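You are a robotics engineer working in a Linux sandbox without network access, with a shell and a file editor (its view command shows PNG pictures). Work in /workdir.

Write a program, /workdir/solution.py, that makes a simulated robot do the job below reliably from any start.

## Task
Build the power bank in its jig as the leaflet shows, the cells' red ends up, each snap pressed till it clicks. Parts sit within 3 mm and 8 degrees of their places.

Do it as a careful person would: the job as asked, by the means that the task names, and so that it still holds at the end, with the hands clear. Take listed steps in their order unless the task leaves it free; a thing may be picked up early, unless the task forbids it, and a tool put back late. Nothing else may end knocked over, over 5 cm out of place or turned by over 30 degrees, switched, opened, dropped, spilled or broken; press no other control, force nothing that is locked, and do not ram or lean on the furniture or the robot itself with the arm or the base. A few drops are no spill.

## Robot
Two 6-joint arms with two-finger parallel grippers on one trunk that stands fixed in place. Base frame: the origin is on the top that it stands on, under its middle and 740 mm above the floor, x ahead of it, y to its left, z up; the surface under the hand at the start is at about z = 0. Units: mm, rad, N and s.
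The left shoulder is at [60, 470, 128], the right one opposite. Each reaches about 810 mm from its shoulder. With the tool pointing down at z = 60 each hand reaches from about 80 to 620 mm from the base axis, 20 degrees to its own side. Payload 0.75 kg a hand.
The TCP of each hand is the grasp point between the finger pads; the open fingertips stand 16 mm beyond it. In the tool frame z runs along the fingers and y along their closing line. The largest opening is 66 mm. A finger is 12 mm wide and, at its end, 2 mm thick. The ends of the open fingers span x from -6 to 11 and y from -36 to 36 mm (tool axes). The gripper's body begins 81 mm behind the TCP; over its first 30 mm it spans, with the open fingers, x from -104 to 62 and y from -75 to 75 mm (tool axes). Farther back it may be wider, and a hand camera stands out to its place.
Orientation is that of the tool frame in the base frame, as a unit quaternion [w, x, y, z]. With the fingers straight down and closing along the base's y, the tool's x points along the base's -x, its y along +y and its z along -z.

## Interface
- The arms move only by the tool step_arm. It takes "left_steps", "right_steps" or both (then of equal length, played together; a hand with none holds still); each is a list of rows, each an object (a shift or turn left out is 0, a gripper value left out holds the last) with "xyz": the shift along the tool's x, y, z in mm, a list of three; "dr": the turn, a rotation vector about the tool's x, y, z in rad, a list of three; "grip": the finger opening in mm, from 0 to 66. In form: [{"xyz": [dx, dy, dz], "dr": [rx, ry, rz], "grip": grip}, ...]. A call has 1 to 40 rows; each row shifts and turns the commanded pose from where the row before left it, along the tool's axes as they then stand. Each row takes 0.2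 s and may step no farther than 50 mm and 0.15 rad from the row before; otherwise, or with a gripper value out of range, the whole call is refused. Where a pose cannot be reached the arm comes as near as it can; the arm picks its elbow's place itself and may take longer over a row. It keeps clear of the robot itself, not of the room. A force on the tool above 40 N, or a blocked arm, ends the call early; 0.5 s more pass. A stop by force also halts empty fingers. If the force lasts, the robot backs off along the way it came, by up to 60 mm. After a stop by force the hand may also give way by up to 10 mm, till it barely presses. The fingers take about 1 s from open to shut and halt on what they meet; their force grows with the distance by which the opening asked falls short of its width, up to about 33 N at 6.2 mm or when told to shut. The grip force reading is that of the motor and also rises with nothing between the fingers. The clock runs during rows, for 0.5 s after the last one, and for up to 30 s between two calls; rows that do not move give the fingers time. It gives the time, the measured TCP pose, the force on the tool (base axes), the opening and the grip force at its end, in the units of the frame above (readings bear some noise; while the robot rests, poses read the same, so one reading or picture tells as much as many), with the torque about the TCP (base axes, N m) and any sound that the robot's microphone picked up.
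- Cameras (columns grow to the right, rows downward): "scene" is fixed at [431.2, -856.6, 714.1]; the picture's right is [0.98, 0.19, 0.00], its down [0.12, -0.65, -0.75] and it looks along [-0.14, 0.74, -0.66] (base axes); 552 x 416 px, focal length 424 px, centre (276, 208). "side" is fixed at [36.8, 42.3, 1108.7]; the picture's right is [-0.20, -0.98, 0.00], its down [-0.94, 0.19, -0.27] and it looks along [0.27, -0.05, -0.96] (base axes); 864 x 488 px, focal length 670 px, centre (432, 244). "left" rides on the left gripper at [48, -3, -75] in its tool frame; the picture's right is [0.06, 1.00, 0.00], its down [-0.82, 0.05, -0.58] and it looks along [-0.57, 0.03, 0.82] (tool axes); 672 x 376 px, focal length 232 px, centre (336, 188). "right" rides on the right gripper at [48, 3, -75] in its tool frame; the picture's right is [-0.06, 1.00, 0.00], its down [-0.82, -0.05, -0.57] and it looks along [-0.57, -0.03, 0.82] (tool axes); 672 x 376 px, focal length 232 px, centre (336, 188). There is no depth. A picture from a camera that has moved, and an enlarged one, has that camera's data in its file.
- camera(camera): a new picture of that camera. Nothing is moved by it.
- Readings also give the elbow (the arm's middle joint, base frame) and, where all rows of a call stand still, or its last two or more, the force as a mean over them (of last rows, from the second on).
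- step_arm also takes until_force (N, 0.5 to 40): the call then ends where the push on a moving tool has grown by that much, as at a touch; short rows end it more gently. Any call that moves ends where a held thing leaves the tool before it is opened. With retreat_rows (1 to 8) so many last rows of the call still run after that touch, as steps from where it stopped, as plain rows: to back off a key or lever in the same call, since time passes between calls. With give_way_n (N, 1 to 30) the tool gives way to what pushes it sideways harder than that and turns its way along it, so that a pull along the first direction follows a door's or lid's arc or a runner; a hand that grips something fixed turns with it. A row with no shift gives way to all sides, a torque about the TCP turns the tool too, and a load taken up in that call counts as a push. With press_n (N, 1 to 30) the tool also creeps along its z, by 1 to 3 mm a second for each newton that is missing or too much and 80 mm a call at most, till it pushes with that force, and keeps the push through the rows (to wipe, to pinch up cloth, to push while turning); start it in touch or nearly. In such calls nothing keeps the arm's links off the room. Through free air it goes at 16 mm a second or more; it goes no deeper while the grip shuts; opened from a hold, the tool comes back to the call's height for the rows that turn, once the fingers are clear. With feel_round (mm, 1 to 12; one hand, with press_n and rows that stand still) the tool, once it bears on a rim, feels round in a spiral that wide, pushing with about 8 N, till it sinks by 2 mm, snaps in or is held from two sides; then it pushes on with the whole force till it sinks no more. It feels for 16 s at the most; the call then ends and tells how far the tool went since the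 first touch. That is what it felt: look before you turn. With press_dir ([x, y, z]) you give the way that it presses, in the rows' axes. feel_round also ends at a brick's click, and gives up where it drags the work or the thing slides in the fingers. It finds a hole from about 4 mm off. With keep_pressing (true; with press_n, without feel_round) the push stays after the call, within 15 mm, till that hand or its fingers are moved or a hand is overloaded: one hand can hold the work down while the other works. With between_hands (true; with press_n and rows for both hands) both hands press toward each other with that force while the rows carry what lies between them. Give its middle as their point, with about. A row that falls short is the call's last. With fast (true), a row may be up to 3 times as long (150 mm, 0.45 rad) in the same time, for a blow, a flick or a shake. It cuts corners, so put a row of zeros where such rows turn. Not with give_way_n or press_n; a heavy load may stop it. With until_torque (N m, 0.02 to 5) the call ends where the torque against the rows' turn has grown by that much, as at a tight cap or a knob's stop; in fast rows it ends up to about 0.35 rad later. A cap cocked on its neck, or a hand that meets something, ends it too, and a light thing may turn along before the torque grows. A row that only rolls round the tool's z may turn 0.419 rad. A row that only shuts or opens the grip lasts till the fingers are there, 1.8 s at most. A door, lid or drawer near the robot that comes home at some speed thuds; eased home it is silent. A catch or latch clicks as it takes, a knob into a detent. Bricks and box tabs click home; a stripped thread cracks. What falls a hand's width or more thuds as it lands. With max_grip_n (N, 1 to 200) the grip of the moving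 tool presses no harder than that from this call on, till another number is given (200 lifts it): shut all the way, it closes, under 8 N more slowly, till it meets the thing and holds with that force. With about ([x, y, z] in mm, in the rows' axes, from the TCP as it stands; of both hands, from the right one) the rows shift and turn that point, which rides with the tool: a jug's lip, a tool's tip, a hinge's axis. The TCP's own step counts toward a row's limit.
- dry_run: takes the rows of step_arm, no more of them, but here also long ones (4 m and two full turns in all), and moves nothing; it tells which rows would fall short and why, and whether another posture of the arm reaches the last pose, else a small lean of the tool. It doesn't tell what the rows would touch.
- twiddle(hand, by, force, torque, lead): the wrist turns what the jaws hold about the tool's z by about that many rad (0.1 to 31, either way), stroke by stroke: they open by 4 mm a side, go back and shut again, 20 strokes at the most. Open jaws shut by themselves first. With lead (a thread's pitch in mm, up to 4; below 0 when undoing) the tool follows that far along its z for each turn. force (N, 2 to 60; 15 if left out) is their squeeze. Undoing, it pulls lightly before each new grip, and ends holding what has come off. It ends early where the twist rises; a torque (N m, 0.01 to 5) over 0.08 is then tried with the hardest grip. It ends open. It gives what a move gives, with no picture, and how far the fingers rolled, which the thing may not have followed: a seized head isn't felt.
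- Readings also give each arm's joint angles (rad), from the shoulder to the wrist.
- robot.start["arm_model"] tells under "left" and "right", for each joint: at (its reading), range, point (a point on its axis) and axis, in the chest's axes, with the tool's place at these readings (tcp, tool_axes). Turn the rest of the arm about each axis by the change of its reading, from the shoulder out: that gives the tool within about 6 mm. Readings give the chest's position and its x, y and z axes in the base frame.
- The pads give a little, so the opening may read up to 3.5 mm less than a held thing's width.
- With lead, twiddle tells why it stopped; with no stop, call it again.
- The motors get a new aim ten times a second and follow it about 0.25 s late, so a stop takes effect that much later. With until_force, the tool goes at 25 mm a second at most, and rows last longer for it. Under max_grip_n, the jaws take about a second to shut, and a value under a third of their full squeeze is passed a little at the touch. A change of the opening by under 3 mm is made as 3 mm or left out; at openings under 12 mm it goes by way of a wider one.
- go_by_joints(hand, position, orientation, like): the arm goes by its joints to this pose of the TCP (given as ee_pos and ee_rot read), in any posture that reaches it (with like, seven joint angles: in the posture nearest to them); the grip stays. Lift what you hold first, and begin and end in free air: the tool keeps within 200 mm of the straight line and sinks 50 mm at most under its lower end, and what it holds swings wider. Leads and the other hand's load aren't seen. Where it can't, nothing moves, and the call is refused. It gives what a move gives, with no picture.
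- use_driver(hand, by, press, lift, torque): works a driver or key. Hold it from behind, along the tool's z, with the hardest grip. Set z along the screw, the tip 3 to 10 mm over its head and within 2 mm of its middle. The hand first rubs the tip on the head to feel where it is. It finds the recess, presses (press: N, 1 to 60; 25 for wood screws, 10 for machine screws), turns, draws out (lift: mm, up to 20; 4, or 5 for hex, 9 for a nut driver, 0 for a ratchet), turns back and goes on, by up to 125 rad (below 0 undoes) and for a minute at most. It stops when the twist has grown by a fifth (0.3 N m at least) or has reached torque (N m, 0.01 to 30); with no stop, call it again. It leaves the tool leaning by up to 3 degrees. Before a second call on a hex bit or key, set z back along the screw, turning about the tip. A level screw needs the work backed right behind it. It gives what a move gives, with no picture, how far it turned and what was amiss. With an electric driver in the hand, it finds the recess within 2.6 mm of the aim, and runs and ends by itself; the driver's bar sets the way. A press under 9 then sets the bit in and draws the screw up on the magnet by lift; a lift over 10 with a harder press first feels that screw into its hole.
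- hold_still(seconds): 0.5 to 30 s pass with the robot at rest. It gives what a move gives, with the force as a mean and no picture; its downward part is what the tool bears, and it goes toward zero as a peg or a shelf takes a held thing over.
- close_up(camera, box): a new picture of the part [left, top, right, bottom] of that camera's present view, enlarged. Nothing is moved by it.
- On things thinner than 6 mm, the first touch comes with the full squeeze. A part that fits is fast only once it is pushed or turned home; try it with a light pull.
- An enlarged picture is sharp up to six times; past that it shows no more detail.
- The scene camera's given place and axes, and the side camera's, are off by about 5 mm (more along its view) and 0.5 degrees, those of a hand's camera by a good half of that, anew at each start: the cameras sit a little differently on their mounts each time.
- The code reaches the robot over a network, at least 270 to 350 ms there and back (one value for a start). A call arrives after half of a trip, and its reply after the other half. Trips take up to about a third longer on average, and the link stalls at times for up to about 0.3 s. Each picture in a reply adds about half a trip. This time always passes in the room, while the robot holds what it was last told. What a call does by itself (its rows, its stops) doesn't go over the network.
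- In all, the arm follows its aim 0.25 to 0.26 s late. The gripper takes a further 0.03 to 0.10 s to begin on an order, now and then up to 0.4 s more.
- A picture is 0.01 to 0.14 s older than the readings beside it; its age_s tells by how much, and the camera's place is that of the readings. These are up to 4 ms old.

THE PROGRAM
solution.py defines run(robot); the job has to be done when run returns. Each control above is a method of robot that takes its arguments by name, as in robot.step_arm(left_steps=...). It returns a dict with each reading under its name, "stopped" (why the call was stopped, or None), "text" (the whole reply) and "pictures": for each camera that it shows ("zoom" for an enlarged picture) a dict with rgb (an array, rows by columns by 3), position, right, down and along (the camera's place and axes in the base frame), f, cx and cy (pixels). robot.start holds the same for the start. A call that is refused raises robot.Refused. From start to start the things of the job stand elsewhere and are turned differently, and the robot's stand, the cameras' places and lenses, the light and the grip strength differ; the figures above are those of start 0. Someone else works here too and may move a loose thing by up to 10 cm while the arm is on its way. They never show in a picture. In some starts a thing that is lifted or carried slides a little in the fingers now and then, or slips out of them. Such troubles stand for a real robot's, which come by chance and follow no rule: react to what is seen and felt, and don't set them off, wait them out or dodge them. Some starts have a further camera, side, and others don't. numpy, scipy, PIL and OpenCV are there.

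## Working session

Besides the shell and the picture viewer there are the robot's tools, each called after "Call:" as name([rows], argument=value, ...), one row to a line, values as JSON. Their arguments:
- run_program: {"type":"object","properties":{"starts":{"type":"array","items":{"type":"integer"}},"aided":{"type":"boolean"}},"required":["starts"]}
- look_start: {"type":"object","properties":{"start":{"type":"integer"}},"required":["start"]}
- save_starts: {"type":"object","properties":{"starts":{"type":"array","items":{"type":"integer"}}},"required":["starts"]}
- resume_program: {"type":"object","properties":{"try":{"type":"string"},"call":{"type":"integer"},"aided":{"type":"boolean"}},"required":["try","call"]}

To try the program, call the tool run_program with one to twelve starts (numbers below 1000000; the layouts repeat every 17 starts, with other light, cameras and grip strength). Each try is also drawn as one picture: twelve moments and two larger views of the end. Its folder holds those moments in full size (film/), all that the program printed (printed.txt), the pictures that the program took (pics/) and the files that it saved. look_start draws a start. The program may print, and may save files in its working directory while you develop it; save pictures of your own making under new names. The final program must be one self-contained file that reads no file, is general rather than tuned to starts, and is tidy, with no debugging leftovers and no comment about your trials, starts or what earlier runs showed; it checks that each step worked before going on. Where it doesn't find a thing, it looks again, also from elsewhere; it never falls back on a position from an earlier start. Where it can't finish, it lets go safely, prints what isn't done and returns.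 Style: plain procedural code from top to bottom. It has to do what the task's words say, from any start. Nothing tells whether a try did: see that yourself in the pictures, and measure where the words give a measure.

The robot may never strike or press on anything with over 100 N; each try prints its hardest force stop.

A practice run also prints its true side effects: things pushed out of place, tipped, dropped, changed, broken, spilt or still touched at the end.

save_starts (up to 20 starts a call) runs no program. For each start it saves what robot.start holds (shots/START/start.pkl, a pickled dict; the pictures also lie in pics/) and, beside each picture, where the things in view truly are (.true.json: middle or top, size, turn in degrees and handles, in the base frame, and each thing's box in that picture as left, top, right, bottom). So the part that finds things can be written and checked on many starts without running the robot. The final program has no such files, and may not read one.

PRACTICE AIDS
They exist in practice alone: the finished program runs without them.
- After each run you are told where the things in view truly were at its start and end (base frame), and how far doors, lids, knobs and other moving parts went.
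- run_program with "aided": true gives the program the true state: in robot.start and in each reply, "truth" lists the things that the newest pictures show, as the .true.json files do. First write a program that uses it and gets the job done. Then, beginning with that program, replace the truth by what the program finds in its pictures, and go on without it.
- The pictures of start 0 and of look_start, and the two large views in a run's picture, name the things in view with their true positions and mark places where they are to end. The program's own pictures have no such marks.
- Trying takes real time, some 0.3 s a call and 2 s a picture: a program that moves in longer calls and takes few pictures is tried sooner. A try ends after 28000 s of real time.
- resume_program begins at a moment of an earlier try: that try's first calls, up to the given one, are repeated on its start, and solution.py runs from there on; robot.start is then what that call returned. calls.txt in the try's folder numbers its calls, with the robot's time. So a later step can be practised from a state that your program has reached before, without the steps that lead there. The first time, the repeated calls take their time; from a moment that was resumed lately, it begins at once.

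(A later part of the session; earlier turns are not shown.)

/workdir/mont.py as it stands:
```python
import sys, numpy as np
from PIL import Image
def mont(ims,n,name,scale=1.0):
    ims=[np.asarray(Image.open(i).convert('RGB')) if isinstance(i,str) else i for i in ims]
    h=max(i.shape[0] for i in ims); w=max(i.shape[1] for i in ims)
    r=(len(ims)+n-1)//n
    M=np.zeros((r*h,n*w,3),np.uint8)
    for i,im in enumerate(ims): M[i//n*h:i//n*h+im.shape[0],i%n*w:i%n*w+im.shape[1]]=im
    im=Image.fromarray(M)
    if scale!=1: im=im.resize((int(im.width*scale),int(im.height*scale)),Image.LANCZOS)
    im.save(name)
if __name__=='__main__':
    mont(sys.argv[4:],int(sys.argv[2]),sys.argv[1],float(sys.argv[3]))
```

```bash
cd /workdir && cat src/55_find.py src/58_survey.py src/60_space.py
```

```text
# ---------------------------------------------------------------- finding things by their colour and outline

GRID = 2.5  # mm for each pixel of a plan of the table


def colour_gap(rgb, colour):
    ratio = np.log((rgb + 20) / (colour + 20))
    level = ratio.mean(-1)
    return ((ratio - level[..., None]) ** 2).sum(-1) + 0.08 * level ** 2


def colour_plan(views, colour, height, ignored=()):
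    """A plan of how much the pictures show a colour at a height, with the place of the plan's first pixel."""
    outlines = [at_height(view, np.array(view.rgb.shape[1::-1]) * [(0, 0), (1, 0), (1, 1), (0, 1)], height) for view in views]
    low = np.maximum(np.vstack(outlines).min(0)[:2], (-250, -720))
    size = np.maximum((np.minimum(np.vstack(outlines).max(0)[:2], (850, 720)) - low) / GRID, 8).astype(int)
    total, seen = np.zeros(size[::-1], np.float32), np.zeros(size[::-1], np.float32)
    colour = np.float32(colour)
    tolerance = 0.4 * max(colour_gap(np.float32(TABLE), colour), colour_gap(np.float32(TABLE), np.float32(STEEL)))
    for view, outline in zip(views, outlines):
        small = cv2.resize(view.rgb, None, fx=0.5, fy=0.5, interpolation=cv2.INTER_AREA).astype(np.float32)
        alike = np.exp(-colour_gap(small, colour) / tolerance).astype(np.float32)
        clear = np.ones_like(alike)
        for points in [apply(item.pose, piece.points) for item in view.fingers + list(ignored) for piece in item.shape.solids]:
            if apply(inverse(view.pose), points)[:, 2].min() > 5:
                cv2.fillConvexPoly(clear, cv2.convexHull(np.round(project(view, points) / 2).astype(np.int32)), 0)
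        warp = cv2.getPerspectiveTransform(np.float32(project(view, outline) / 2 - 0.5), np.float32((outline[:, :2] - low) / GRID))
        clear = cv2.erode(clear, np.ones((5, 5)))
        total += cv2.warpPerspective(alike * clear, warp, tuple(size.tolist()))
        seen += cv2.warpPerspective(clear, warp, tuple(size.tolist()))
    return total / np.maximum(seen, 1), low


def table_outline(views):
    """The convex outline of the table top, as far as the pictures show it."""
    plan, low = colour_plan(views, TABLE, 0)
    rows, columns = np.nonzero(cv2.erode(np.uint8(plan > 0.45), np.ones((7, 7))))
    return low + GRID * cv2.convexHull(np.c_[columns, rows].astype(np.int32))[:, 0]


def open_ground(size, low, scene):
    """A plan that is 1 where a loose thing may lie."""
    plan = np.zeros(size, np.float32)
    outlines = [(scene.table, 1)]
    outlines += [(corners_of(item)[:, :2], 0) for item in scene.loose]
    for item in scene.fixtures:
        for piece in item.shape.solids:
            points = apply(item.pose, piece.points)
            if item.shape is LEAFLET:
                points = np.vstack([points, points + 400 * item.pose[:3, 1]])
            if item.shape not in (TRAY, RACK) and points[:, 2].max() > 9:
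                outlines.append((points[:, :2], 0))
    for points, value in outlines:
        cv2.fillConvexPoly(plan, cv2.convexHull(np.round((points - low) / GRID).astype(np.int32)), value)
    return plan


def patch_kernel(inner, outer, yaw):
    """Gives the mean over a turned rectangle, less that over its surround; both are (x, y, length, width)."""
    count = math.ceil((norm(outer[:2]) + norm(outer[2:]) / 2) / GRID)
    x, y = np.meshgrid(*[np.arange(-count, count + 1) * GRID] * 2)
    along, across = x * math.cos(yaw) + y * math.sin(yaw), y * math.cos(yaw) - x * math.sin(yaw)
    inside, within = ((abs(along - r[0]) <= r[2] / 2) & (abs(across - r[1]) <= r[3] / 2) for r in (inner, outer))
    return np.float32(inside / inside.sum() - 0.7 * (within & ~inside) / (within & ~inside).sum())


def patches(plan, free, low, inner, outer, yaws, most):
    """The places and turns at which a rectangle stands out of a plan, the clearest first."""
    scores = np.array([cv2.filter2D(plan, -1, patch_kernel(inner, outer, yaw), borderType=cv2.BORDER_CONSTANT) for yaw in yaws])
    best, found = scores.max(0) * free, []
    while len(found) < most and best.max() > 0.04:
        row, column = np.unravel_index(best.argmax(), best.shape)
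        found.append(flat(*(low + GRID * np.array([column, row])), 0, yaws[scores[:, row, column].argmax()]))
        cv2.circle(best, (int(column), int(row)), int(max(0.8 * min(inner[2:]), 16) / GRID), 0, -1)
    return found


def hunches(views, model, rest, scene, most):
    """Poses in which the colours suggest that a thing lies."""
    length, width, height = np.ptp(apply(rest, model.corners), axis=0)
    middle = apply(rest, model.middle)[2]
    marks = [(model.colour, middle + (0 if model is CELL else 0.35 * height), np.array([0, 0, length, width]))]
    yaws = [0.0] if abs(length - width) < 2 else np.arange(0, 180 if model.repeats > 1 else 360, 10) * DEG
    if model is CELL and height > 60:
        marks.append((WHITE, middle + height / 2, np.array([0, 0, 13, 13])))
    if model is EMITTER:
        marks.append(((232, 232, 165), middle + height / 2, np.array([0, 0, 10, 10])))
    if model is CIRCUIT:
        marks.append((PORT, middle + height / 2, np.array([-19, 0, 13, 25])))
    poses = []
    for colour, level, inner in marks:
        plan, low = colour_plan(views, colour, level, [item for item in scene.fixtures if item.shape in (MAST, ARM_BASE)])
        free = open_ground(plan.shape, low, scene)
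        poses.append(patches(plan * free, free, low, inner, inner + [0, 0, 20, 20], yaws, most))
    return [found[k] @ rest for k in range(most) for found in poses if k < len(found)]


def fixture_hunches(views, model, scene):
    length, width, height = model.high - model.low
    plan, low = colour_plan(views, CARD if model is CARTON else TABLE, height if model is not LEAFLET else 0)
    free = open_ground(plan.shape, low, scene)
    if model is CARTON:
        return patches(plan, cv2.dilate(free, np.ones((100, 100))), low, np.array([0, 0, length, width]),
                       np.array([0, 0, length + 40, width + 40]), np.arange(0, 180, 6) * DEG, 1)
    if model is LEAFLET:
        return patches(1 - plan, cv2.erode(free, np.ones((40, 40))), low, np.array([0, 55, length, 110]),
                       np.array([0, 35, length + 40, 150]), np.arange(-130, -49, 2) * DEG, 4)
    for item in scene.fixtures:
        cv2.fillConvexPoly(plan, cv2.convexHull(np.round((corners_of(item)[:, :2] - low) / GRID).astype(np.int32)), 1)
    return patches((1 - plan) * free, free, low, np.array([0, 0, length, width]), np.array([0, 0, length + 30, width + 30]),
                   np.arange(-180, 0, 4) * DEG, 3)


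def find_fixture(views, model, scene):
    """Finds one of the large things, which no single picture shows whole; None if it is not there."""
    yaws = [0, math.pi / 2] if model is CARTON else [0]
    best = None
    for item in [turned(thing(model, pose), yaw) for pose in fixture_hunches(views, model, scene) for yaw in yaws]:
        nearest = sorted(views, key=lambda view: -share_shown(view, item) / pixel_size(view, item))[:5]
        turns = np.array([-20, -13, -6, 0, 6, 13, 20] if model is CARTON else [-3, 0, 3]) * DEG
        item.pose = coarse_search(nearest, item, [], 80 if model in (CARTON, LEAFLET) else 35, turns, 7 if model in (CARTON, LEAFLET) else 5)
        for reach in (16, 8):
            result = fit(nearest, item, [], spread(25, 0.1, 0.01, 8), reach)
            item.pose = result.pose
        item.score = result.quality * min(result.support / 120, 1)
        if item.score > (best.score if best else 0.2):
            best = item
    return best


def share_shown(view, item):
    points = apply(item.pose, item.shape.samples[::max(1, len(item.shape.samples) // 30), :3])
    pixels = project(view, points)
    shown = in_picture(view, pixels)
    if shown.any():
        shown &= cast(view.pose[:3, 3], rays_of(view, pixels), view.fingers)[2] < 0
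    return shown.mean()


def colour_match(view, item, others):
    """How well the colours of a thing agree with a picture, from 0 to 1."""
    outline = project(view, corners_of(item))
    pixels = np.stack(np.meshgrid(*[np.linspace(a, b, 36) for a, b in zip(outline.min(0), outline.max(0))]), -1)
    seen, pixels = read(view.rgb, pixels).reshape(-1, 3).astype(float), pixels.reshape(-1, 2)
    _, colour, owner = cast(view.pose[:3, 3], rays_of(view, pixels), [item] + list(others) + view.fingers)
    own = (owner == 0) & in_picture(view, pixels)
    if own.sum() < 20:
        return 0.0
    glares = (0, 0.15, 0.35, 0.6) if item.shape in (CIRCUIT, EMITTER) else (0,)
    shades = (0.5, 1, 1.8) if item.shape is SLEEVE else (1,)
    gaps = [colour_gap(seen[own], shade * colour[own] * (1 - glare) + 235 * glare) for glare in glares for shade in shades]
    return np.exp(-np.min(gaps, axis=0) / 0.05).mean()


def neighbours(item, things, distance=110):
    return [other for other in things if other is not item
            and norm(middle_of(other) - middle_of(item)) < distance + item.shape.radius + other.shape.radius]


def judge(view, item, others, reach, yaws, prior):
    """Searches one picture near a supposed pose; gives the fit with a score from 0 to 1."""
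    step = max(1.0, 1.8 * pixel_size(view, item), reach / 12)
    pose = coarse_search([view], item, others, reach, yaws, step)
    result = fit([view], thing(item.shape, pose), others, prior, 2.5 * step, item.pose)
    result.score = result.quality * math.sqrt(colour_match(view, thing(item.shape, result.pose), others))
    return result


def examine(views, item, things, reach, yaws, lean=3.0):
    """Fits a thing near its supposed pose in the pictures that show it best; gives it with a score."""
    shares = [share_shown(view, item) for view in views]
    ranked = sorted(range(len(views)), key=lambda k: -shares[k] ** 2 / pixel_size(views[k], item))
    views = [views[k] for k in ranked[:4] if shares[k] >= max(0.3, max(shares) - 0.4)]
    others = neighbours(item, things)
    results = [judge(view, item, others, reach, yaws, spread(reach, 8, lean, 10)) for view in views]
    if not results:
        return Record(shape=item.shape, pose=item.pose, score=0.0)
    first = int(np.argmax([result.score for result in results]))
    best, scores = results[first], [results[first].score]
    for view in views[:first] + views[first + 1:] if best.score > 0.25 else []:
        result = judge(view, thing(item.shape, best.pose), others, 8, [0], best.covariance + np.diag(spread(1.5, 1, 0.5, 0.5) ** 2))
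        scores.append(result.score)
        if result.score > 0.7 * scores[0]:
            best = result
    return Record(shape=item.shape, pose=best.pose, score=(max(scores) + np.mean(scores)) / 2)


def sightings(views, model, rest, scene, most, wanted):
    """The things of one kind that the pictures show resting in a given way, the surest first."""
    upright = abs(rest[2, 2]) > 0.7
    quarters = range(2) if model is SLEEVE else [0] if model.repeats > 1 and upright else [0, 2]
    yaws = [0] if model.repeats == ROUND and upright else np.array([-18, -12, -6, 0, 6, 12, 18]) * DEG
    found = []
    for pose in hunches(views, model, rest, scene, most):
        item = thing(model, pose)
        sure = [other for other in found if other.score > (0.62 if model is DISPLAY else 0.48)]
        if len(sure) < wanted and all(norm(middle_of(item) - middle_of(other)) > 14 for other in sure):
            reach = 25 if model in (CELL, SLEEVE) else 15
            tries = [examine(views, turned(item, k * math.pi / 2), scene.fixtures + scene.loose, reach, yaws) for k in quarters]
            best = max(tries, key=lambda s: s.score)
            found = sorted(found + [best], key=lambda s: -s.score)
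            found = [a for k, a in enumerate(found) if all(norm(middle_of(a) - middle_of(b)) > 16 for b in found[:k])]
    return found

# ---------------------------------------------------------------- getting to know the table

NEEDED = {SLEEVE: 1, UPPER: 1, PLATE: 1, CELL: 8, LOWER: 1, CAP: 1, CIRCUIT: 1, DISPLAY: 1, EMITTER: 1, KNOB: 1}
SMALL = (DISPLAY, EMITTER, KNOB)
ON_SIDE = turn(X * math.pi / 2)


def swing_to(arm, joints):
    """A plain swing, for moves high above the table."""
    if not follow(arm, joint_path(arm, arm.joints, joints)) and not follow(arm, joint_path(arm, arm.joints, joints)):
        raise Setback("the %s arm was stopped" % arm.name)


def sweep(arm, move, turns):
    """Pictures of the table on a ring round the arm's base."""
    side, views = np.sign(arm.points[1, 1]), []
    for heading in turns:
        target = arm.points[1] * [1, 1, 0] + turn(Z * side * heading * DEG) @ X * 430
        move(arm, joints_for(arm, viewpoint(arm, target, 430, 12 * DEG, 0, side * 90 * DEG)))
        views.append(look(arm))
    move(arm, arm.rest)
    return views


def calibrate(scene, arm):
    """Looks at the jig from several sides to learn the errors of an arm's readings."""
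    views = []
    for distance, *angles in ((360, 20, 0, 0), (290, 30, 35, 0), (290, 30, -35, 0), (290, 22, 0, 90), (290, 12, 0, 165),
                              (290, 22, 0, -90), (420, 45, 0, 0)):
        joints = joints_for(arm, viewpoint(arm, scene.jig.pose[:3, 3], distance, *np.radians(angles)))
        if joints is None:
            continue
        swing_to(arm, joints)
        views.append(look(arm))
        result = fit_jig(views[-1], scene.jig.pose, 25)
        if result.score < 0.4:
            result = max([result] + spot_jig(views[-1:]), key=lambda found: found.score)
        if result.score > 0.33:
            note_jig(scene, result)
            adjust(scene)
    swing_to(arm, arm.rest)
    if sum(view.jig is not None for view in views) < 3:
        raise Setback("the %s hand's camera does not make out the jig" % arm.name)
    return views


def lettered_end_up(views, sleeve):
    """Turns the pose of a lying sleeve so that its z points to the end that the wider line of lettering is nearer to."""
    view = max(views, key=lambda view: share_shown(view, sleeve) ** 2 / pixel_size(view, sleeve))
    pose = judge(view, sleeve, [], 6, [0], spread(4, 4, 1, 2)).pose
    face = 28.5 * np.sign(pose[2, 1])
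    spots = np.array([[(side * x, face, z + rise) for side in SIDES for x in range(28, 35) for rise in (-2, 0, 2)] for z in (49, 35)])
    upper, lower = read(view.rgb, project(view, apply(pose, spots)))[..., 0].mean(1)
    return sleeve.pose if upper > lower else sleeve.pose @ frame(Z * 84, turn(Y * math.pi))


def missing(scene, model):
    return NEEDED[model] - sum(item.shape is model for item in scene.loose + scene.built)


def find_parts(scene, views, models):
    """Adds to the scene those parts of the given kinds that are missing from it and show in the pictures."""
    for model in models:
        for rotation in [ON_SIDE, np.eye(3)] if model is SLEEVE else [np.eye(3), ON_SIDE] if model is CELL else [np.eye(3)]:
            wanted = missing(scene, model)
            rest = raised(resting(model, rotation), 10 if model in SMALL + (PLATE,) else 0)
            for item in sightings(views, model, rest, scene, wanted + 5, wanted)[:wanted] if wanted > 0 else []:
                if item.score > 0.33:
                    if model is SLEEVE and rotation is ON_SIDE:
                        item.pose = lettered_end_up(views, item)
                    scene.loose.append(item)


def look_over(scene, place, distance, swings):
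    """Pictures of a place from the nearer arm, from several sides."""
    arm, views = min(scene.arms, key=lambda arm: norm(arm.points[1] - place)), []
    for swing in swings:
        reachable = (joints_for(arm, viewpoint(arm, place, distance, lean * DEG, swing * DEG)) for lean in (25, 12, 0, 38))
        joints = next((q for q in reachable if q is not None and headroom(arm, q, obstacles(scene)) > 20), None)
        if joints is not None:
            travel(scene, arm, joints)
            views.append(look(arm))
    return views


def survey(scene):
    """Calibrates the arms and finds the jig, the furniture and the parts."""
    swing_to(scene.arms[1], scene.arms[1].rest)
    views = []
    for arm in scene.arms:
        own = sweep(arm, swing_to, range(-100, 9, 18))
        fit_mount(arm, own)
        views += own
    found = spot_jig(views)
    if not found or found[0].score < 0.3:
        raise Setback("the jig is not to be seen")
    scene.jig.pose = flat(*found[0].pose[:2, 3], 0, yaw_of(found[0].pose))
    note_jig(scene, found[0])
    adjust(scene)
    for arm in scene.arms:
        views += calibrate(scene, arm)
    views = [place_view(view) for view in views]
    scene.table = table_outline(views)
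    for model in (LEAFLET, CARTON, RACK, TRAY):
        item = find_fixture(views, model, scene)
        scene.fixtures += [item] if item else []
        if item and model is TRAY:
            views += look_over(scene, item.pose[:3, 3], 270, (-25, 25))
    find_parts(scene, views, NEEDED)

# ---------------------------------------------------------------- keeping clear of things

def surface(points, spacing):
    """Points spread over the surface of the convex hull of the given ones."""
    points, found = np.asarray(points, float), []
    for a, b, c in points[ConvexHull(points).simplices]:
        count = math.ceil(2 * max(norm(b - a), norm(c - a), norm(c - b)) / spacing)
        found += [a + (b - a) * i / count + (c - a) * j / count for i in range(count + 1) for j in range(count + 1 - i)]
    found = np.array(found)
    return np.vstack([points, found[np.unique(np.floor(found / spacing), axis=0, return_index=True)[1]]])


def box_surface(low, high, spacing):
    return surface([(x, y, z) for x in (low[0], high[0]) for y in (low[1], high[1]) for z in (low[2], high[2])], spacing)


FINGER_POINTS = np.vstack([surface(WEDGE, 3)[surface(WEDGE, 3)[:, 2] > -4], surface(WEDGE, 9), surface(KNUCKLE, 12), surface(SLIDE, 14)])
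BODY_POINTS = np.vstack([box_surface((-32, -75, -104), (32, 75, -81), 16), box_surface((30, -24, -110), (70, 24, -62), 16),
                         box_surface((-112, -27, -170), (-45, 27, -92), 16), box_surface((-45, -45, -215), (45, 45, -104), 26)])
LINK_RADIUS = 48
TALLEST_LOOSE = 66


def clearance(points, things, most=30.0):
    """The least distance from the points to the things, if it is under the given one."""
    low, high = points.min(0), points.max(0)
    for item in things:
        corners = corners_of(item)
        if (corners.min(0) - high).max() > most or (low - corners.max(0)).max() > most:
            continue
        local = apply(inverse(item.pose), points)
        local = local[np.maximum(item.shape.low - local, local - item.shape.high).max(1) < most]
        for piece in item.shape.solids if len(local) else []:
            if np.ptp(piece.points[:, 2]) > 0.2:
                most = min(most, (local @ piece.planes[:, :3].T + piece.planes[:, 3]).max(1).min())
    return most


def hand_points(tool, opening):
    finger = FINGER_POINTS + Y * opening / 2
    return apply(tool, np.vstack([finger, finger * [1, -1, 1], BODY_POINTS]))


def link_clearance(arm, joints, things):
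    points = chain(arm, joints + arm.offsets)[2]
    forearm = np.linspace(points[2], points[4], 12)
    tall = [item for item in things if corners_of(item)[:, 2].max() > 100 and item.shape is not ARM_BASE]
    return min(clearance(forearm, tall, LINK_RADIUS + 30), forearm[:, 2].min() - TALLEST_LOOSE / 2) - LINK_RADIUS


def carried_points(arm, joints):
    """Points on the hand and on what it holds."""
    tool = tool_at(arm, joints)
    points = hand_points(tool, arm.opening)
    return points if arm.held is None else np.vstack([points, apply(tool @ arm.in_hand, outline_points(arm.held.shape))])


def outline_points(model):
    return model.samples[::max(1, len(model.samples) // 150), :3]


def obstacles(scene, but=None):
    held = [arm.held for arm in scene.arms]
    return [item for item in scene.fixtures + scene.built + scene.loose if item is not but and item not in held]


def headroom(arm, joints, things):
    """How far the arm and its load are from the things, and from any loose thing that may have been moved."""
    points = carried_points(arm, joints)
    return min(clearance(points, things), points[:, 2].min() - TALLEST_LOOSE, link_clearance(arm, joints, things))


def ascent(arm, joints, things):
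    """A way up into free air, straight as far as the arm's range lets it be."""
    path = [joints]
    while len(path) < 11 and headroom(arm, path[-1], things) < 24:
        higher = joints_for(arm, raised(tool_at(arm, path[-1]), 18), path[-1])
        path.append(path[-1] - np.eye(6)[1] * 0.035 if higher is None or higher[2] < 0.45 else higher)
    return path


def travel(scene, arm, goal):
    """Takes the arm to the given joint readings through free air."""
    for other in scene.arms:
        if other is not arm and abs(other.joints - other.rest).max() > 0.2 and goal is not arm.rest:
            travel(scene, other, other.rest)
    things = obstacles(scene)
    for _ in range(3):
        up, down = ascent(arm, arm.joints, things), ascent(arm, goal, things)[::-1]
        ends = np.array([up[-1], down[0]])
        drawn_in = np.c_[ends[:, 0], np.tile([-0.2, 1.5, 0, 1.5], (2, 1)), ends[:, 5]]
        enough = min(18, headroom(arm, ends[0], things) - 2, headroom(arm, ends[1], things) - 2)
        routes = []
        for stops in ([], [ends.mean(0) - np.eye(6)[1] * 0.12], list(ends - np.eye(6)[1] * 0.15), list(drawn_in)):
            stops = [ends[0]] + stops + [ends[1]]
            path = [joints for a, b in zip(stops, stops[1:]) for joints in joint_path(arm, a, b)]
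            routes.append((min(headroom(arm, joints, things) for joints in path), path))
            if routes[-1][0] >= enough:
                break
        room, path = max(routes, key=lambda route: route[0])
        if room < min(enough, 3):
            raise Setback("no clear way for the %s arm" % arm.name)
        if follow(arm, up[1:] + path + down[1:]):
            return
    raise Setback("the %s arm was stopped on its way" % arm.name)
```

```bash
cd /workdir && cat src/65_plan.py src/70_handle.py src/80_job.py dev/dev.py dev/m1.py dev/vis.py dev/s0.py build.py; ls runs/012_start20 runs/012_start20/v
```

```text
# ---------------------------------------------------------------- choosing an arm and a grasp

STANDOFF = 70  # how far back along the fingers the hand looks at a part before it takes it


def grasp(x, low, width, heading, tilt, cost=0.0):
    """A pinch about the upright at x, with the fingertips reaching down to the height low (in the part's axes)."""
    rotation = turn(Z * heading * DEG) @ turn(Y * tilt * DEG) @ DOWN
    tip = np.array([x, 0, low + 4.85 * abs(math.sin(tilt * DEG))]) + rotation[:, 2] * [5, 5, 0]
    return Record(pose=frame(tip - rotation @ TIP, rotation), width=width, cost=cost + (tilt / 22) ** 2)


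def wall_pinch(top, tilt, flip):
    """A pinch on the narrow wall of the sleeve, at one of its open ends."""
    rotation = (np.eye(3) if top else turn(X * math.pi)) @ turn(X * tilt * DEG) @ turn(Z * flip * math.pi / 2) @ DOWN
    tip = np.array([49.25, 0, 84 if top else 0]) + 19 * rotation[:, 2] - Y * 9 * rotation[1, 2] / abs(rotation[2, 2])
    return Record(pose=frame(tip - rotation @ TIP, rotation), width=1.5, cost=3 + ((abs(tilt) - 45) / 15) ** 2)


TILTS = (0, -10, 10, -20, 20, -30, 30, -40)
GRASPS = {
    LOWER: [grasp(x, 13, 47, 0, tilt, abs(x) / 15) for x in (0, -22, 22) for tilt in TILTS],
    CELL: [grasp(0, 53 - abs(tilt) / 10, 18.3, 0, tilt) for tilt in TILTS + (40, -50, 50)],
    UPPER: [grasp(x, 2.5, 47, 0, tilt, abs(x) / 15) for x in (0, -22, 22) for tilt in TILTS],
    PLATE: [grasp(0, low, 44, 0, tilt, 3 * (low > 0)) for low in (-2, 0.2) for tilt in TILTS],
    CIRCUIT: [grasp(-19, 4.5, 25, heading, tilt) for heading in (0, 180) for tilt in TILTS],
    EMITTER: [grasp(0, 3, 12, 0, tilt) for tilt in TILTS],
    DISPLAY: [grasp(0, 3, width, heading + half, tilt) for width, heading in ((16, 0), (24, 90)) for half in (0, 180) for tilt in TILTS],
    SLEEVE: [grasp(x, 62, 57, 0, tilt, abs(x + 20) / 30) for x in (-20, 0, 20) for tilt in TILTS]
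            + [wall_pinch(top, side * tilt, flip) for top in (True, False) for side in SIDES for tilt in (35, 45) for flip in SIDES],
    CAP: [grasp(x, 7.5, 57, heading, tilt, abs(x) / 15) for x in (0, -22, 22) for heading in (0, 180) for tilt in TILTS],
    KNOB: [grasp(0, 1.5, 13, 0, tilt) for tilt in TILTS],
}


def equivalents(model, pose):
    """The poses in which a part looks as it does in this one."""
    count = min(model.repeats, 24)
    if model.repeats == ROUND and abs(pose[2, 2]) < 0.99:
        pose = pose @ flat(0, 0, 0, math.atan2(pose[2, 1], pose[2, 0]))
    return [pose @ flat(0, 0, 0, 2 * math.pi * k / count) for k in range(count)]


def backed(tool, distance):
    return tool @ frame(-Z * distance)


def strain(arm, tool, rise):
    """A quick measure of how awkward a pose of the tool is for an arm; infinite where it is out of the question."""
    wrist = apply(tool, -200 * Z) - arm.points[1]
    stretch = max(norm(wrist), norm(wrist + Z * rise), norm(wrist - tool[:3, 2] * STANDOFF))
    if stretch > 594 or tool[2, 2] > -0.45 or norm(wrist[:2]) < 110:
        return math.inf
    outward = unit(wrist * [1, 1, 0])
    sideways = np.cross(outward, tool[:3, 2])[2]
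    return (max(stretch - 520, 0) / 35) ** 2 + (2 * sideways) ** 2 + 0.5 * (1 + tool[:3, 0] @ outward)


def stance(arm, hold, pose, site):
    """How an arm holds a part in a pose at a site, with a cost; None if it can't come and go there."""
    tool = pose @ hold.pose
    for drop in site.drops:
        lowest = hand_points(raised(tool, drop), hold.width)
        if lowest[:, 2].min() > -0.1 and clearance(lowest, site.things, 1) > 0.4:
            break
    else:
        return None
    tool = raised(tool, drop)
    joints = joints_for(arm, tool)
    if joints is None:
        return None
    away = [joints_for(arm, goal, joints) for goal in (backed(tool, STANDOFF), raised(tool, site.rise - drop))]
    if any(stop is None for stop in away) or min(link_clearance(arm, stop, site.things) for stop in away + [joints]) < 5:
        return None
    best = None
    for gap in site.gaps:
        opening = min(hold.width + 2 * gap, 66)
        points = [hand_points(backed(tool, distance), opening) for distance in (0, 12, 28, 48, STANDOFF)]
        room = min(clearance(points[0][-len(BODY_POINTS):], site.things, 16) - 4, clearance(np.vstack(points), site.things, 12),
                   clearance(hand_points(raised(tool, site.rise / 2), hold.width), site.things, 12), points[0][-len(BODY_POINTS):, 2].min() - 6)
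        cost = 9 / (room + 1) + 4 / gap + 2 * drop / (site.drops[-1] + 1) + 8 * max(abs(joints[5]) - 2.6, 0) + 8 * max(joints[4] - 1.9, 0)
        if room > site.least and (best is None or cost < best.cost):
            best = Record(arm=arm, hold=hold, pose=pose, joints=joints, opening=opening, drop=drop, room=room, cost=cost)
    return best


def best_stance(arm, hold, site, limit=math.inf):
    """The cheapest stance over all poses that are alike at a site; None if none costs less than the limit."""
    if (arm, hold) not in site.stances:
        best = None
        for awkward, pose in sorted(((strain(arm, pose @ hold.pose, site.rise), pose) for pose in site.poses), key=lambda s: s[0]):
            if awkward + 1 >= (best.cost if best else 40):
                break
            found = stance(arm, hold, pose, site)
            if found:
                found.cost += awkward
                best = found if best is None or found.cost < best.cost else best
        site.stances[arm, hold] = best
    best = site.stances[arm, hold]
    return best if best and best.cost < limit else None


def make_site(model, pose, things, rise=25, drops=(0,), gaps=(9, 4.5), least=1.2):
    near = [item for item in things if norm(middle_of(item) - pose[:3, 3]) < 420 + item.shape.radius]
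    return Record(pose=pose, poses=equivalents(model, pose), things=near, rise=rise, drops=drops, gaps=gaps, least=least, stances={})


def best_move(scene, model, source, target, shunned=(), limit=math.inf):
    """The cheapest way for one hand to take a part from one site to another; None if there is none."""
    def floor(arm, hold):
        return hold.cost + 2 + sum(min(strain(arm, pose @ hold.pose, site.rise) for pose in site.poses) for site in (source, target))

    best = None
    for least, arm, hold in sorted(((floor(arm, hold), arm, hold) for arm in scene.arms for hold in GRASPS[model]), key=lambda s: s[0]):
        if least >= limit:
            break
        doubt = hold.cost + 2 * shunned.count(hold)
        take = best_stance(arm, hold, source, limit - doubt - 1)
        put = take and best_stance(arm, hold, target, limit - doubt - take.cost)
        if put:
            limit = doubt + take.cost + put.cost
            best = Record(take=take, put=put, cost=limit, target=target)
    return best

# ---------------------------------------------------------------- taking parts

def surroundings(item, margin):
    return np.vstack([corners_of(item) + margin * np.array([x, y, 0]) for x, y in CORNERS])


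def sight_part(scene, arm, item, reach, prior):
    """Takes a picture of a loose part and corrects its pose; gives the fit, or None if the part is not there."""
    view = look(arm, surroundings(item, reach + 6))
    spins = item.shape.repeats == ROUND and tilt_of(item.pose) < 0.5
    yaws = [0] if spins or reach < 5 else np.array([-6, -3, 0, 3, 6]) * DEG
    result = judge(view, item, neighbours(item, obstacles(scene)), reach, yaws, prior)
    note("sight", item.shape.name, result.score, result.quality, difference(result.pose, item.pose), view=view, items=[thing(item.shape, result.pose)])
    if result.score < 0.35:
        return None
    result = fit([view], thing(item.shape, result.pose), neighbours(item, obstacles(scene)), prior, 1.2, item.pose)
    item.pose = result.pose
    return result


def sight_held(scene, arm, prior, view=None):
    """Finds how the held part sits in the hand; False if it is not seen there."""
    item = arm.held
    item.pose = tool_of(arm) @ arm.in_hand
    view = view or look(arm, surroundings(item, 6))
    item.pose = view.tool @ arm.in_hand
    result = fit([view], item, obstacles(scene), prior, 3.0)
    result = fit([view], thing(item.shape, result.pose), obstacles(scene), prior, 1.2, item.pose)
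    note("held", item.shape.name, result.quality, result.support, difference(inverse(view.tool) @ result.pose, arm.in_hand), view=view, items=[thing(item.shape, result.pose)])
    if result.quality < 0.4:
        return False
    item.pose, arm.in_hand = result.pose, inverse(view.tool) @ result.pose
    return True


def take(scene, item, plan):
    """Picks a loose part up, looking at it on the way in."""
    arm, hold = plan.arm, plan.hold
    spin = inverse(item.pose) @ plan.pose
    travel(scene, arm, joints_for(arm, backed(plan.pose @ hold.pose, STANDOFF), plan.joints))
    set_grip(arm, plan.opening)
    prior = spread(10, 4, 2, 8)
    for reach, distance in ((14, 24), (3, 0)):
        result = sight_part(scene, arm, item, reach, prior)
        if result is None:
            raise Setback("the %s is not where it was" % item.shape.name)
        prior = result.covariance + np.diag(spread(0.4, 0.4, 0.2, 0.2) ** 2)
        tool = item.pose @ spin @ hold.pose
        move_to(arm, backed(tool, distance), within=(1.0, 1.0 if distance == 0 else 3))
        note("miss", miss_of(arm, backed(tool, distance), TIP))
    set_grip(arm, 0)
    note("gripped", arm.opening, hold.width, miss_of(arm, tool, TIP))
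    if not hold.width - 5 < arm.opening < hold.width + 2:
        raise Setback("the fingers did not close on the %s" % item.shape.name)
    arm.held, arm.in_hand = item, inverse(tool_of(arm)) @ item.pose @ spin
    arm.in_hand[1, 3] = inverse(hold.pose)[1, 3]
    move_to(arm, raised(tool_of(arm), 22), stride=10)
    if not sight_held(scene, arm, spread(2, 2, 3, 3)):
        raise Setback("the %s is not in the hand" % item.shape.name)


# ---------------------------------------------------------------- putting parts in their seats

def sight_jig(scene, arm, jig, reach):
    """One picture of the jig and the held part; gives the jig's pose as this arm sees it from here."""
    view = look(arm, corners_of(thing(JIG, jig)) if arm.held is None else np.vstack([corners_of(thing(JIG, jig)), surroundings(arm.held, 4)]))
    if arm.held and not sight_held(scene, arm, spread(1, 1, 1.5, 1.5), view):
        raise Setback("the %s is not in the hand" % arm.held.shape.name)
    whole = shape(*JIG.solids, *[solid(apply(inverse(scene.jig.pose) @ item.pose, piece.points), piece.colour) for item in scene.built for piece in item.shape.solids])
    others = [item for item in scene.loose]
    result = Record(pose=jig)
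    for span in (reach, 1.5):
        result = fit([view], thing(whole, result.pose), others, spread(reach / 2, reach / 2, 0.5, 0.5), span, jig)
    note("jig", result.quality, result.support, difference(result.pose, jig), np.sqrt(np.diag(result.covariance)), view=view, items=[thing(whole, result.pose)] + ([arm.held] if arm.held else []))
    return result.pose


def put(scene, plan, step):
    arm = plan.arm
    item, seat = arm.held, inverse(scene.jig.pose) @ plan.pose
    jig = scene.jig.pose

    def tool_for(height):
        return raised(jig @ seat, height) @ inverse(arm.in_hand)

    travel(scene, arm, joints_for(arm, tool_for(step.rise), plan.joints))
    item.pose = tool_of(arm) @ arm.in_hand
    jig = sight_jig(scene, arm, jig, 5)
    foot = arm.in_hand[:3, 3]
    move_to(arm, tool_for(step.entry + 5), point=foot, within=(0.8, 2))
    item.pose = tool_of(arm) @ arm.in_hand
    jig = sight_jig(scene, arm, jig, 2.5)
    move_to(arm, tool_for(step.entry + 2.5), point=foot, within=(0.5, 1.5))
    note("over", miss_of(arm, tool_for(step.entry + 2.5), foot), arm.reply[arm.name + "_force"])
    move_to(arm, tool_for(plan.drop - 1), stride=5, free=False)
    note("down", miss_of(arm, tool_for(0), foot), arm.reply[arm.name + "_force"], heard(arm.reply))
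    if plan.drop == 0:
        unloaded = solve_joints(arm, arm.command, arm.joints)
        for force in (5, 10, 18, 26):
            bear(arm, unloaded, [-Z * force] * 3, foot)
            note("press", force, miss_of(arm, tool_for(0), foot), arm.reply[arm.name + "_force"], heard(arm.reply))
            if heard(arm.reply):
                break
        bear(arm, unloaded, [-Z * 3, Z * 0], foot)
    set_grip(arm, plan.opening)
    arm.held = None
    scene.loose.remove(item)
    item.pose = scene.jig.pose @ seat
    move_to(arm, backed(tool_of(arm), STANDOFF))
    jig = sight_jig(scene, arm, jig, 2.5)
    view = look(arm, surroundings(item, 8))
    local = [thing(other.shape, jig @ inverse(scene.jig.pose) @ other.pose) for other in scene.built + [scene.jig]]
    result = fit([view], thing(item.shape, jig @ seat), local, spread(2, 8, 3, 3), 6)
    result = fit([view], thing(item.shape, result.pose), local, spread(2, 8, 3, 3), 1.5)
    note("seated", result.quality, difference(inverse(jig) @ result.pose, seat), view=view, items=[thing(item.shape, result.pose)])
    scene.built.append(item)


def heard(reply):
    return reply.get("sound") or [line for line in reply["text"].splitlines() if "click" in line or "thud" in line or "heard" in line]

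# ---------------------------------------------------------------- the job

def step_of(model, x, y, z, entry, rise, drops=(0,)):
    """A part, its seat on the jig, the height over the seat at which it first meets the rest, and that of a clear way in."""
    return Record(model=model, seat=flat(x, y, z), entry=entry, rise=rise, drops=drops)


STEPS = ([step_of(LOWER, 0, 0, 10, 11, 40)]
         + [step_of(CELL, x, y, 10, 26, 80, (0, 4, 8, 11, 14, 17, 20)) for x, y in SOCKETS]
         + [step_of(UPPER, 0, 0, 64, 11, 40), step_of(PLATE, 0, 0, 79, 7, 35, (0, 1, 2, 3, 4)), step_of(CIRCUIT, 0, 0, 82, 2, 30),
            step_of(EMITTER, 19, -12, 84.2, 2, 30), step_of(DISPLAY, 13, 7, 84.2, 2, 30), step_of(SLEEVE, 0, 0, 16, 82, 100),
            step_of(CAP, 0, 0, 93, 7, 35, (0, 1)), step_of(KNOB, 36, 0, 108, 2, 30)])


def make_scene(robot):
    arms = [make_arm(robot, name) for name in ("left", "right")]
    jig = thing(JIG, np.eye(4))
    fixtures = [jig, thing(MAST, np.eye(4))] + [thing(ARM_BASE, frame(arm.points[1] * [1, 1, 0])) for arm in arms]
    return Record(arms=arms, jig=jig, fixtures=fixtures, loose=[], built=[], sights=[], table=None)


def install(scene, step):
    best = None
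    for item in [item for item in scene.loose if item.shape is step.model]:
        things = obstacles(scene, item)
        target = make_site(step.model, scene.jig.pose @ step.seat, things, step.rise, step.drops, (2.5,), 0.3)
        move = best_move(scene, step.model, make_site(step.model, item.pose, things), target, limit=best[1].cost if best else math.inf)
        best = (item, move) if move else best
    if best is None:
        raise Setback("no way to move the " + step.model.name)
    item, move = best
    note("plan", step.model.name, move.take.arm.name, move.cost, math.acos(-move.take.hold.pose[2, 2]) / DEG, move.put.drop, move.take.opening)
    take(scene, item, move.take)
    put(scene, move.put, step)
# ---- dev harness
import sys,pickle,time,os,traceback,io; sys.path.insert(0,'/workdir/dev')
import base
np.set_printoptions(precision=1,suppress=True,linewidth=200)
DEV=Record(robot=None,out=open('notes.txt','w'),k=0,first=0)
def _fmt(a):
    if isinstance(a,(float,np.floating)): return '%.2f'%a
    if isinstance(a,np.ndarray) and a.shape==(6,): a=np.r_[a[:3],a[3:]/DEG]
    return str(a)
def note(*a,view=None,items=()):
    tag=''
    if view is not None:
        DEV.k+=1; tag=' #%d'%DEV.k; os.makedirs('v',exist_ok=True)
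        v=Record(**{**vars(view),'rgb':view.rgb.astype(np.float32),'slopes':{}}); im=(255*(v.rgb/255)**.75).astype(np.uint8)
        for it in items:
            e=expected_edges(v,it,[o for o in items if o is not it],most=500)
            if e is None: continue
            sp=max(2.5,.6/pixel_size(v,it)); off,cl=match_edges(v,e,it.pose,sp)
            for u,o,c in zip(project(v,apply(it.pose,e.points)),off,cl):
                cv2.circle(im,(int((u[0]-.5)*8),int((u[1]-.5)*8)),8,(0,255,255) if c>.2 and abs(o)<.6*sp else (255,0,255),-1,8,3)
        cv2.imwrite('v/%d.jpg'%DEV.k,im[...,::-1])
        pickle.dump(dict(jpg=cv2.imencode('.png',view.rgb)[1],pose=view.pose,f=view.f,centre=view.centre,tool=view.tool,opening=view.opening,items=[(getattr(i.shape,'name',None),i.pose) for i in items]),open('v/%d.pkl'%DEV.k,'wb'))
    print('%d'%(len(DEV.robot.log)-1+DEV.first),*[_fmt(x) for x in a],end=tag+'\n',file=DEV.out,flush=True)
_SHARED={n:v for n,v in list(globals().items()) if isinstance(v,Record) and hasattr(v,'solids')}
class _P(pickle.Pickler):
    def persistent_id(s,o):
        if o is DEV.robot: return ('robot',)
        if isinstance(o,Record):
            for n,v in _SHARED.items():
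                if v is o: return ('shape',n)
    def reducer_override(s,o):
        return (_rec,(),vars(o)) if type(o) is Record else NotImplemented
def _rec(): return Record()
import types; _m=types.ModuleType('devrec'); _m._rec=_rec; _rec.__module__='devrec'; sys.modules['devrec']=_m
class _U(pickle.Unpickler):
    def persistent_load(s,p): return DEV.robot if p[0]=='robot' else _SHARED[p[1]]
def checkpoint(scene,k):
    key='%.1f_%.1f_%.1f'%(*scene.arms[0].reply['left_ee_pos'][:1],*scene.arms[0].reply['right_ee_pos'][:2])
    last=[r for n,kw,r in DEV.robot.log if 'left_ee_pos' in r][-1]; n=len(DEV.robot.log)-1+DEV.first
    os.makedirs('/workdir/ck',exist_ok=True)
    _P(open('/workdir/ck/%s.pkl'%_key(last),'wb')).dump((scene,k,n)); note('=== checkpoint step',k,'call',n,'t',last['t'],'cpu',round(time.process_time()))
def _key(r): return '_'.join('%.2f'%x for x in r['left_joint angles'][:2]+r['right_joint angles'][:2]+[r['chest axes'][0][1]*0])+'_%d'%r['t']
def restore(robot):
    f='/workdir/ck/%s.pkl'%_key(robot.start)
    if robot.start['t']>1:
        if not os.path.exists(f):
            import glob; c=glob.glob(f.rsplit('_',1)[0]+'_*.pkl'); f=min(c,key=lambda g:abs(int(g.rsplit('_',1)[1][:-4])-robot.start['t']))
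        scene,k,DEV.first=_U(open(f,'rb')).load(); return scene,k
def run(robot):
    DEV.robot=robot=base.Log(robot); t0=time.time()
    try: main(robot)
    except Exception: traceback.print_exc(file=DEV.out); print(traceback.format_exc()[-300:])
    finally: robot.save(); DEV.out.flush(); print('wall',round(time.time()-t0),'cpu',round(time.process_time()))
def main(robot):
    got=restore(robot)
    if got: scene,first=got
    else:
        scene=make_scene(robot); survey(scene); first=0
        note('found',[(i.shape.name[:5],round(float(i.score),2)) for i in scene.loose+scene.fixtures[4:]])
    for k in range(first,len(STEPS)):
        play(scene.arms[0],[{}]); checkpoint(scene,k)
        install(scene,STEPS[k])
import sys,glob; sys.path.insert(0,'/workdir/dev')
from runs import *
import base
for _f in sorted(glob.glob('/workdir/src/*.py')): exec(compile(open(_f).read(),_f,'exec'))
np.set_printoptions(precision=2,suppress=True,linewidth=200)
def V(p,pose=None): return make_view(p,base.campose(p) if pose is None else pose,np.ones(3))
def draw(view,items,others=(),gamma=.7,scale=1):
    view=Record(**{**vars(view),'rgb':view.rgb.astype(np.float32),'slopes':{}})
    im=(255*(view.rgb/255)**gamma).astype(np.uint8)
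    if scale!=1: im=cv2.resize(im,None,fx=scale,fy=scale,interpolation=cv2.INTER_CUBIC)
    for it in items:
        e=expected_edges(view,it,[o for o in list(items)+list(others) if o is not it],most=1500)
        if e is None: continue
        sp=max(2.5,.6/pixel_size(view,it))
        off,cl=match_edges(view,e,it.pose,sp)
        for u,o,c in zip(project(view,apply(it.pose,e.points)),off,cl):
            cv2.circle(im,(int((u[0]*scale-.5)*8),int((u[1]*scale-.5)*8)),6,(0,255,255) if c>.2 and abs(o)<.6*sp else (255,0,255),-1,8,3)
    return im
def geom(model,obs,iters=4,reach=1.5,fixed=()):
    """obs: list of (view,pose,others). Fits each solid's bounding box."""
    obs=[(Record(**{**vars(v),'rgb':v.rgb.astype(np.float32),'slopes':{}}),p,o) for v,p,o in obs]
    S=list(model.solids); n=len(S); poses=[o[1] for o in obs]
    box0=np.array([np.r_[s.points.min(0),s.points.max(0)] for s in S]); box=box0.copy()
    for it in range(iters):
        cur=[]
        for s,b0,b in zip(S,box0,box):
            lo,hi=b[:3],np.maximum(b[3:],b[:3]+.04)
            if b0[5]-b0[2]<.2: lo=lo.copy(); lo[2]=hi[2]-(b0[5]-b0[2])
            cur.append(solid(lo+(s.points-b0[:3])/(b0[3:]-b0[:3])*(hi-lo),s.colour,1.0))
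        m=shape(*cur); sid=np.concatenate([[i]*len(s.samples) for i,s in enumerate(cur)])
        from scipy.spatial import cKDTree
        tree=cKDTree(m.samples[:,:3]); N=6*n+6*len(obs); H=np.zeros((N,N)); g=np.zeros(N)
        for k,(v,_,oth) in enumerate(obs):
            e=expected_edges(v,thing(m,poses[k]),oth,most=4000)
            if e is None: continue
            sp=max(2.5,reach*(1-.7*it/max(iters-1,1))/pixel_size(v,thing(m,poses[k])))
            off,cl=match_edges(v,e,poses[k],sp); Jp=edge_jacobian(v,e,poses[k]); i=sid[tree.query(e.points)[1]]
            pull=Jp[:,:3]@poses[k][:3,:3]; fr=np.clip((e.points-box[i,:3])/np.maximum(box[i,3:]-box[i,:3],1e-3),0,1)
            fr[(box0[i,5]-box0[i,2])<.2,2]=1
            J=np.zeros((len(i),N)); r=np.arange(len(i))
            for a in range(3): J[r,6*i+a]=pull[:,a]*(1-fr[:,a]); J[r,6*i+3+a]=pull[:,a]*fr[:,a]
            J[:,6*n+6*k:6*n+6*k+6]=Jp; w=e.weight*cl*(cl>.15)/(1+(off/(.6*sp))**2)
            H+=J.T@(J*w[:,None]); g+=J.T@(w*off)
        pr=np.full((n,6),.3)
        for f in fixed: pr[f]=1e5
        H[np.arange(6*n),np.arange(6*n)]+=pr.ravel(); g[:6*n]-=pr.ravel()*(box-box0).ravel(); H+=1e-3*np.eye(N)
        dx=np.linalg.solve(H,g); box+=dx[:6*n].reshape(n,6); poses=[nudge(p,dx[6*n+6*k:6*n+6*k+6]) for k,p in enumerate(poses)]
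    sd=np.sqrt(np.diag(np.linalg.inv(H)))[:6*n].reshape(n,6)
    for i,(b,s) in enumerate(zip(box,sd)): print(i,'c %.2f %.2f size %.2f %.2f z %.2f %.2f'%((b[0]+b[3])/2,(b[1]+b[4])/2,b[3]-b[0],b[4]-b[1],b[2],b[5]),' sd',np.round(s,1))
    return m,poses
exec(open('/workdir/dev/vis.py').read())
import time
def truth_of(st):
    t=st['truth']; return t['things'] if isinstance(t,dict) else t
def survey_of(n,s):
    d,L=load(n,s); st=L[0][2]; st=dict(st,pictures={h:picf(f'{d}/pics/000_{h}.png') for h in('left','right')})
    A={h:make_arm(Record(start=st),h) for h in('left','right')}; views=[]
    for i,(nm,k,r) in enumerate(L):
        if nm=='close_up':
            a=A[k['camera']]; p=pic(d,i); a.robot.close_up=lambda **k:{'pictures':{'zoom':p}}; views.append(look(a)); views[-1].tag=r['tag']
        elif i:
            for a in A.values(): take_readings(a,r)
    return A,views,truth_of(st)
def calibrated(n,s,verbose=False):
    A,views,tr=survey_of(n,s); t0=time.process_time(); arms=list(A.values())
    for a in arms:
        own=[v for v in views if v.arm is a]; a.told_mount=nudge(a.told_mount,np.mean([difference(inverse(v.read)@v.told,a.told_mount) for v in own],0)); a.mount=a.told_mount
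        q=fit_mount(a,own[:4]); a.first_mount=a.mount
    for v in views: place_view(v)
    t1=time.process_time()
    best=spot_jig([v for v in views if v.tag=='survey'])[0]; note_jig(best); jig=adjust(arms,views,flat(*best.pose[:2,3],0,yaw_of(best.pose))); sc=[best.score]
    t2=time.process_time()
    for v in views:
        if v.tag!='cal': continue
        r=fit_jig(v,jig,25)
        if r.score<.5: r=max([r]+spot_jig([v]),key=lambda r:r.score)
        sc.append(r.score)
        if r.score>.4: note_jig(r); jig=adjust(arms,views,jig)
    if verbose: print(np.round(sc,2),jig[:2,3],round(yaw_of(jig)/DEG,1),np.diff([t0,t1,t2,time.process_time()]))
    return A,views,tr,jig
import os
STARTS=[(10,17),(10,18),(10,19),(11,20),(11,21),(10,22)]+[(11,s) for s in (23,24,25,26,27,28,29,30,31,33)]
def cached(n,s):
    f=f'/tmp/cal_{n}_{s}.pkl'
    if not os.path.exists(f):
        A,views,tr,jig=calibrated(n,s)
        for a in A.values(): a.robot=None
        for v in views: v.fingers=None
        pickle.dump((A,views,tr,jig),open(f,'wb'))
    A,views,tr,jig=pickle.load(open(f,'rb')); A={h:Record(**vars(a)) for h,a in A.items()}; views=[Record(**{**vars(v),'arm':A[v.arm.name]}) for v in views]
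    for v in views: place_view(v)
    return A,views,tr,jig
NAMES={'round cell':CELL,'lower cell spacer':LOWER,'upper cell spacer':UPPER,'contact plate':PLATE,'charging circuit':CIRCUIT,'charge display':DISPLAY,'torch emitter':EMITTER,'blue sleeve':SLEEVE,'top cap':CAP,'electronics board':TRAY}
def true_thing(t):
    m=NAMES[t['name']]; R=turn(Z*t['yaw']*DEG)@turn(X*t['tilt']*DEG)
    return thing(m,frame(t['centre'],R)@frame(-m.middle))
def scene_of(k):
    A,views,tr,jig=cached(*k); M={m.name:m for m in (LEAFLET,CARTON,RACK,TRAY)}
    scene=Record(table=table_outline(views),loose=[],fixtures=[thing(JIG,jig),thing(MAST,np.eye(4))]+[thing(ARM_BASE,frame(a.points[1]*[1,1,0])) for a in A.values()]+[thing(M[n],p) for n,p in pickle.load(open('/tmp/fx%d.pkl'%k[1],'rb'))])
    return A,views,tr,jig,scene
import sys,glob
parts=[open(f).read() for f in sorted(glob.glob('/workdir/src/*.py'))]
if len(sys.argv)>1: parts+=[open('/workdir/dev/'+n+'.py').read() for n in sys.argv[1:]]
open('/workdir/solution.py','w').write('\n'.join(p.rstrip('\n')+'\n' for p in parts))
runs/012_start20:
calls.txt
film
film.png
log.pkl
notes.txt
pics
printed.txt
solution.py
v

runs/012_start20/v:
1.jpg
1.pkl
2.jpg
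2.pkl
3.jpg
3.pkl
4.jpg
4.pkl
5.jpg
5.pkl
6.jpg
6.pkl
7.jpg
7.pkl
```

```bash
cd /workdir && python3 mont.py view/a.png 2 1 runs/012_start20/v/{2,3,4,5,6,7}.jpg; cat runs/012_start20/printed.txt | tail -20; tail -30 runs/012_start20/calls.txt; ls runs/012_start20/film
```

```text
command, goal)
            ~~~~~~~~~~~~^^^^^^^^^^^^^^^^^^^
  File "solution.py", line 550, in rows_between
    shift, rotation = goal[:3, 3] - start[:3, 3], turn_vector(start[:3, :3].T @ goal[:3, :3])
                                    ~~~~~^^^^^^^
TypeError: 'NoneType' object is not subscriptable

wall 145 cpu 23
65 151.0 s close_up
66 154.0 s step_arm
67 154.3 s close_up
68 164.7 s step_arm
69 169.2 s step_arm
70 170.4 s step_arm
71 170.8 s close_up
72 172.9 s step_arm
73 174.1 s step_arm
74 175.6 s step_arm
75 176.0 s close_up
76 177.8 s step_arm
77 179.8 s step_arm
78 181.7 s step_arm
79 182.1 s close_up
80 185.9 s step_arm
81 186.3 s close_up
82 188.1 s step_arm
83 189.3 s step_arm
84 189.7 s close_up
85 191.2 s step_arm
86 192.6 s step_arm
87 193.9 s step_arm
88 195.1 s step_arm
89 196.3 s step_arm
90 198.4 s step_arm
91 199.9 s step_arm
92 201.3 s step_arm
93 202.8 s step_arm
94 204.2 s step_arm
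00_0s.png
01_13s.png
02_31s.png
03_42s.png
04_53s.png
05_74s.png
06_98s.png
07_115s.png
08_134s.png
09_154s.png
10_186s.png
11_204s.png
```

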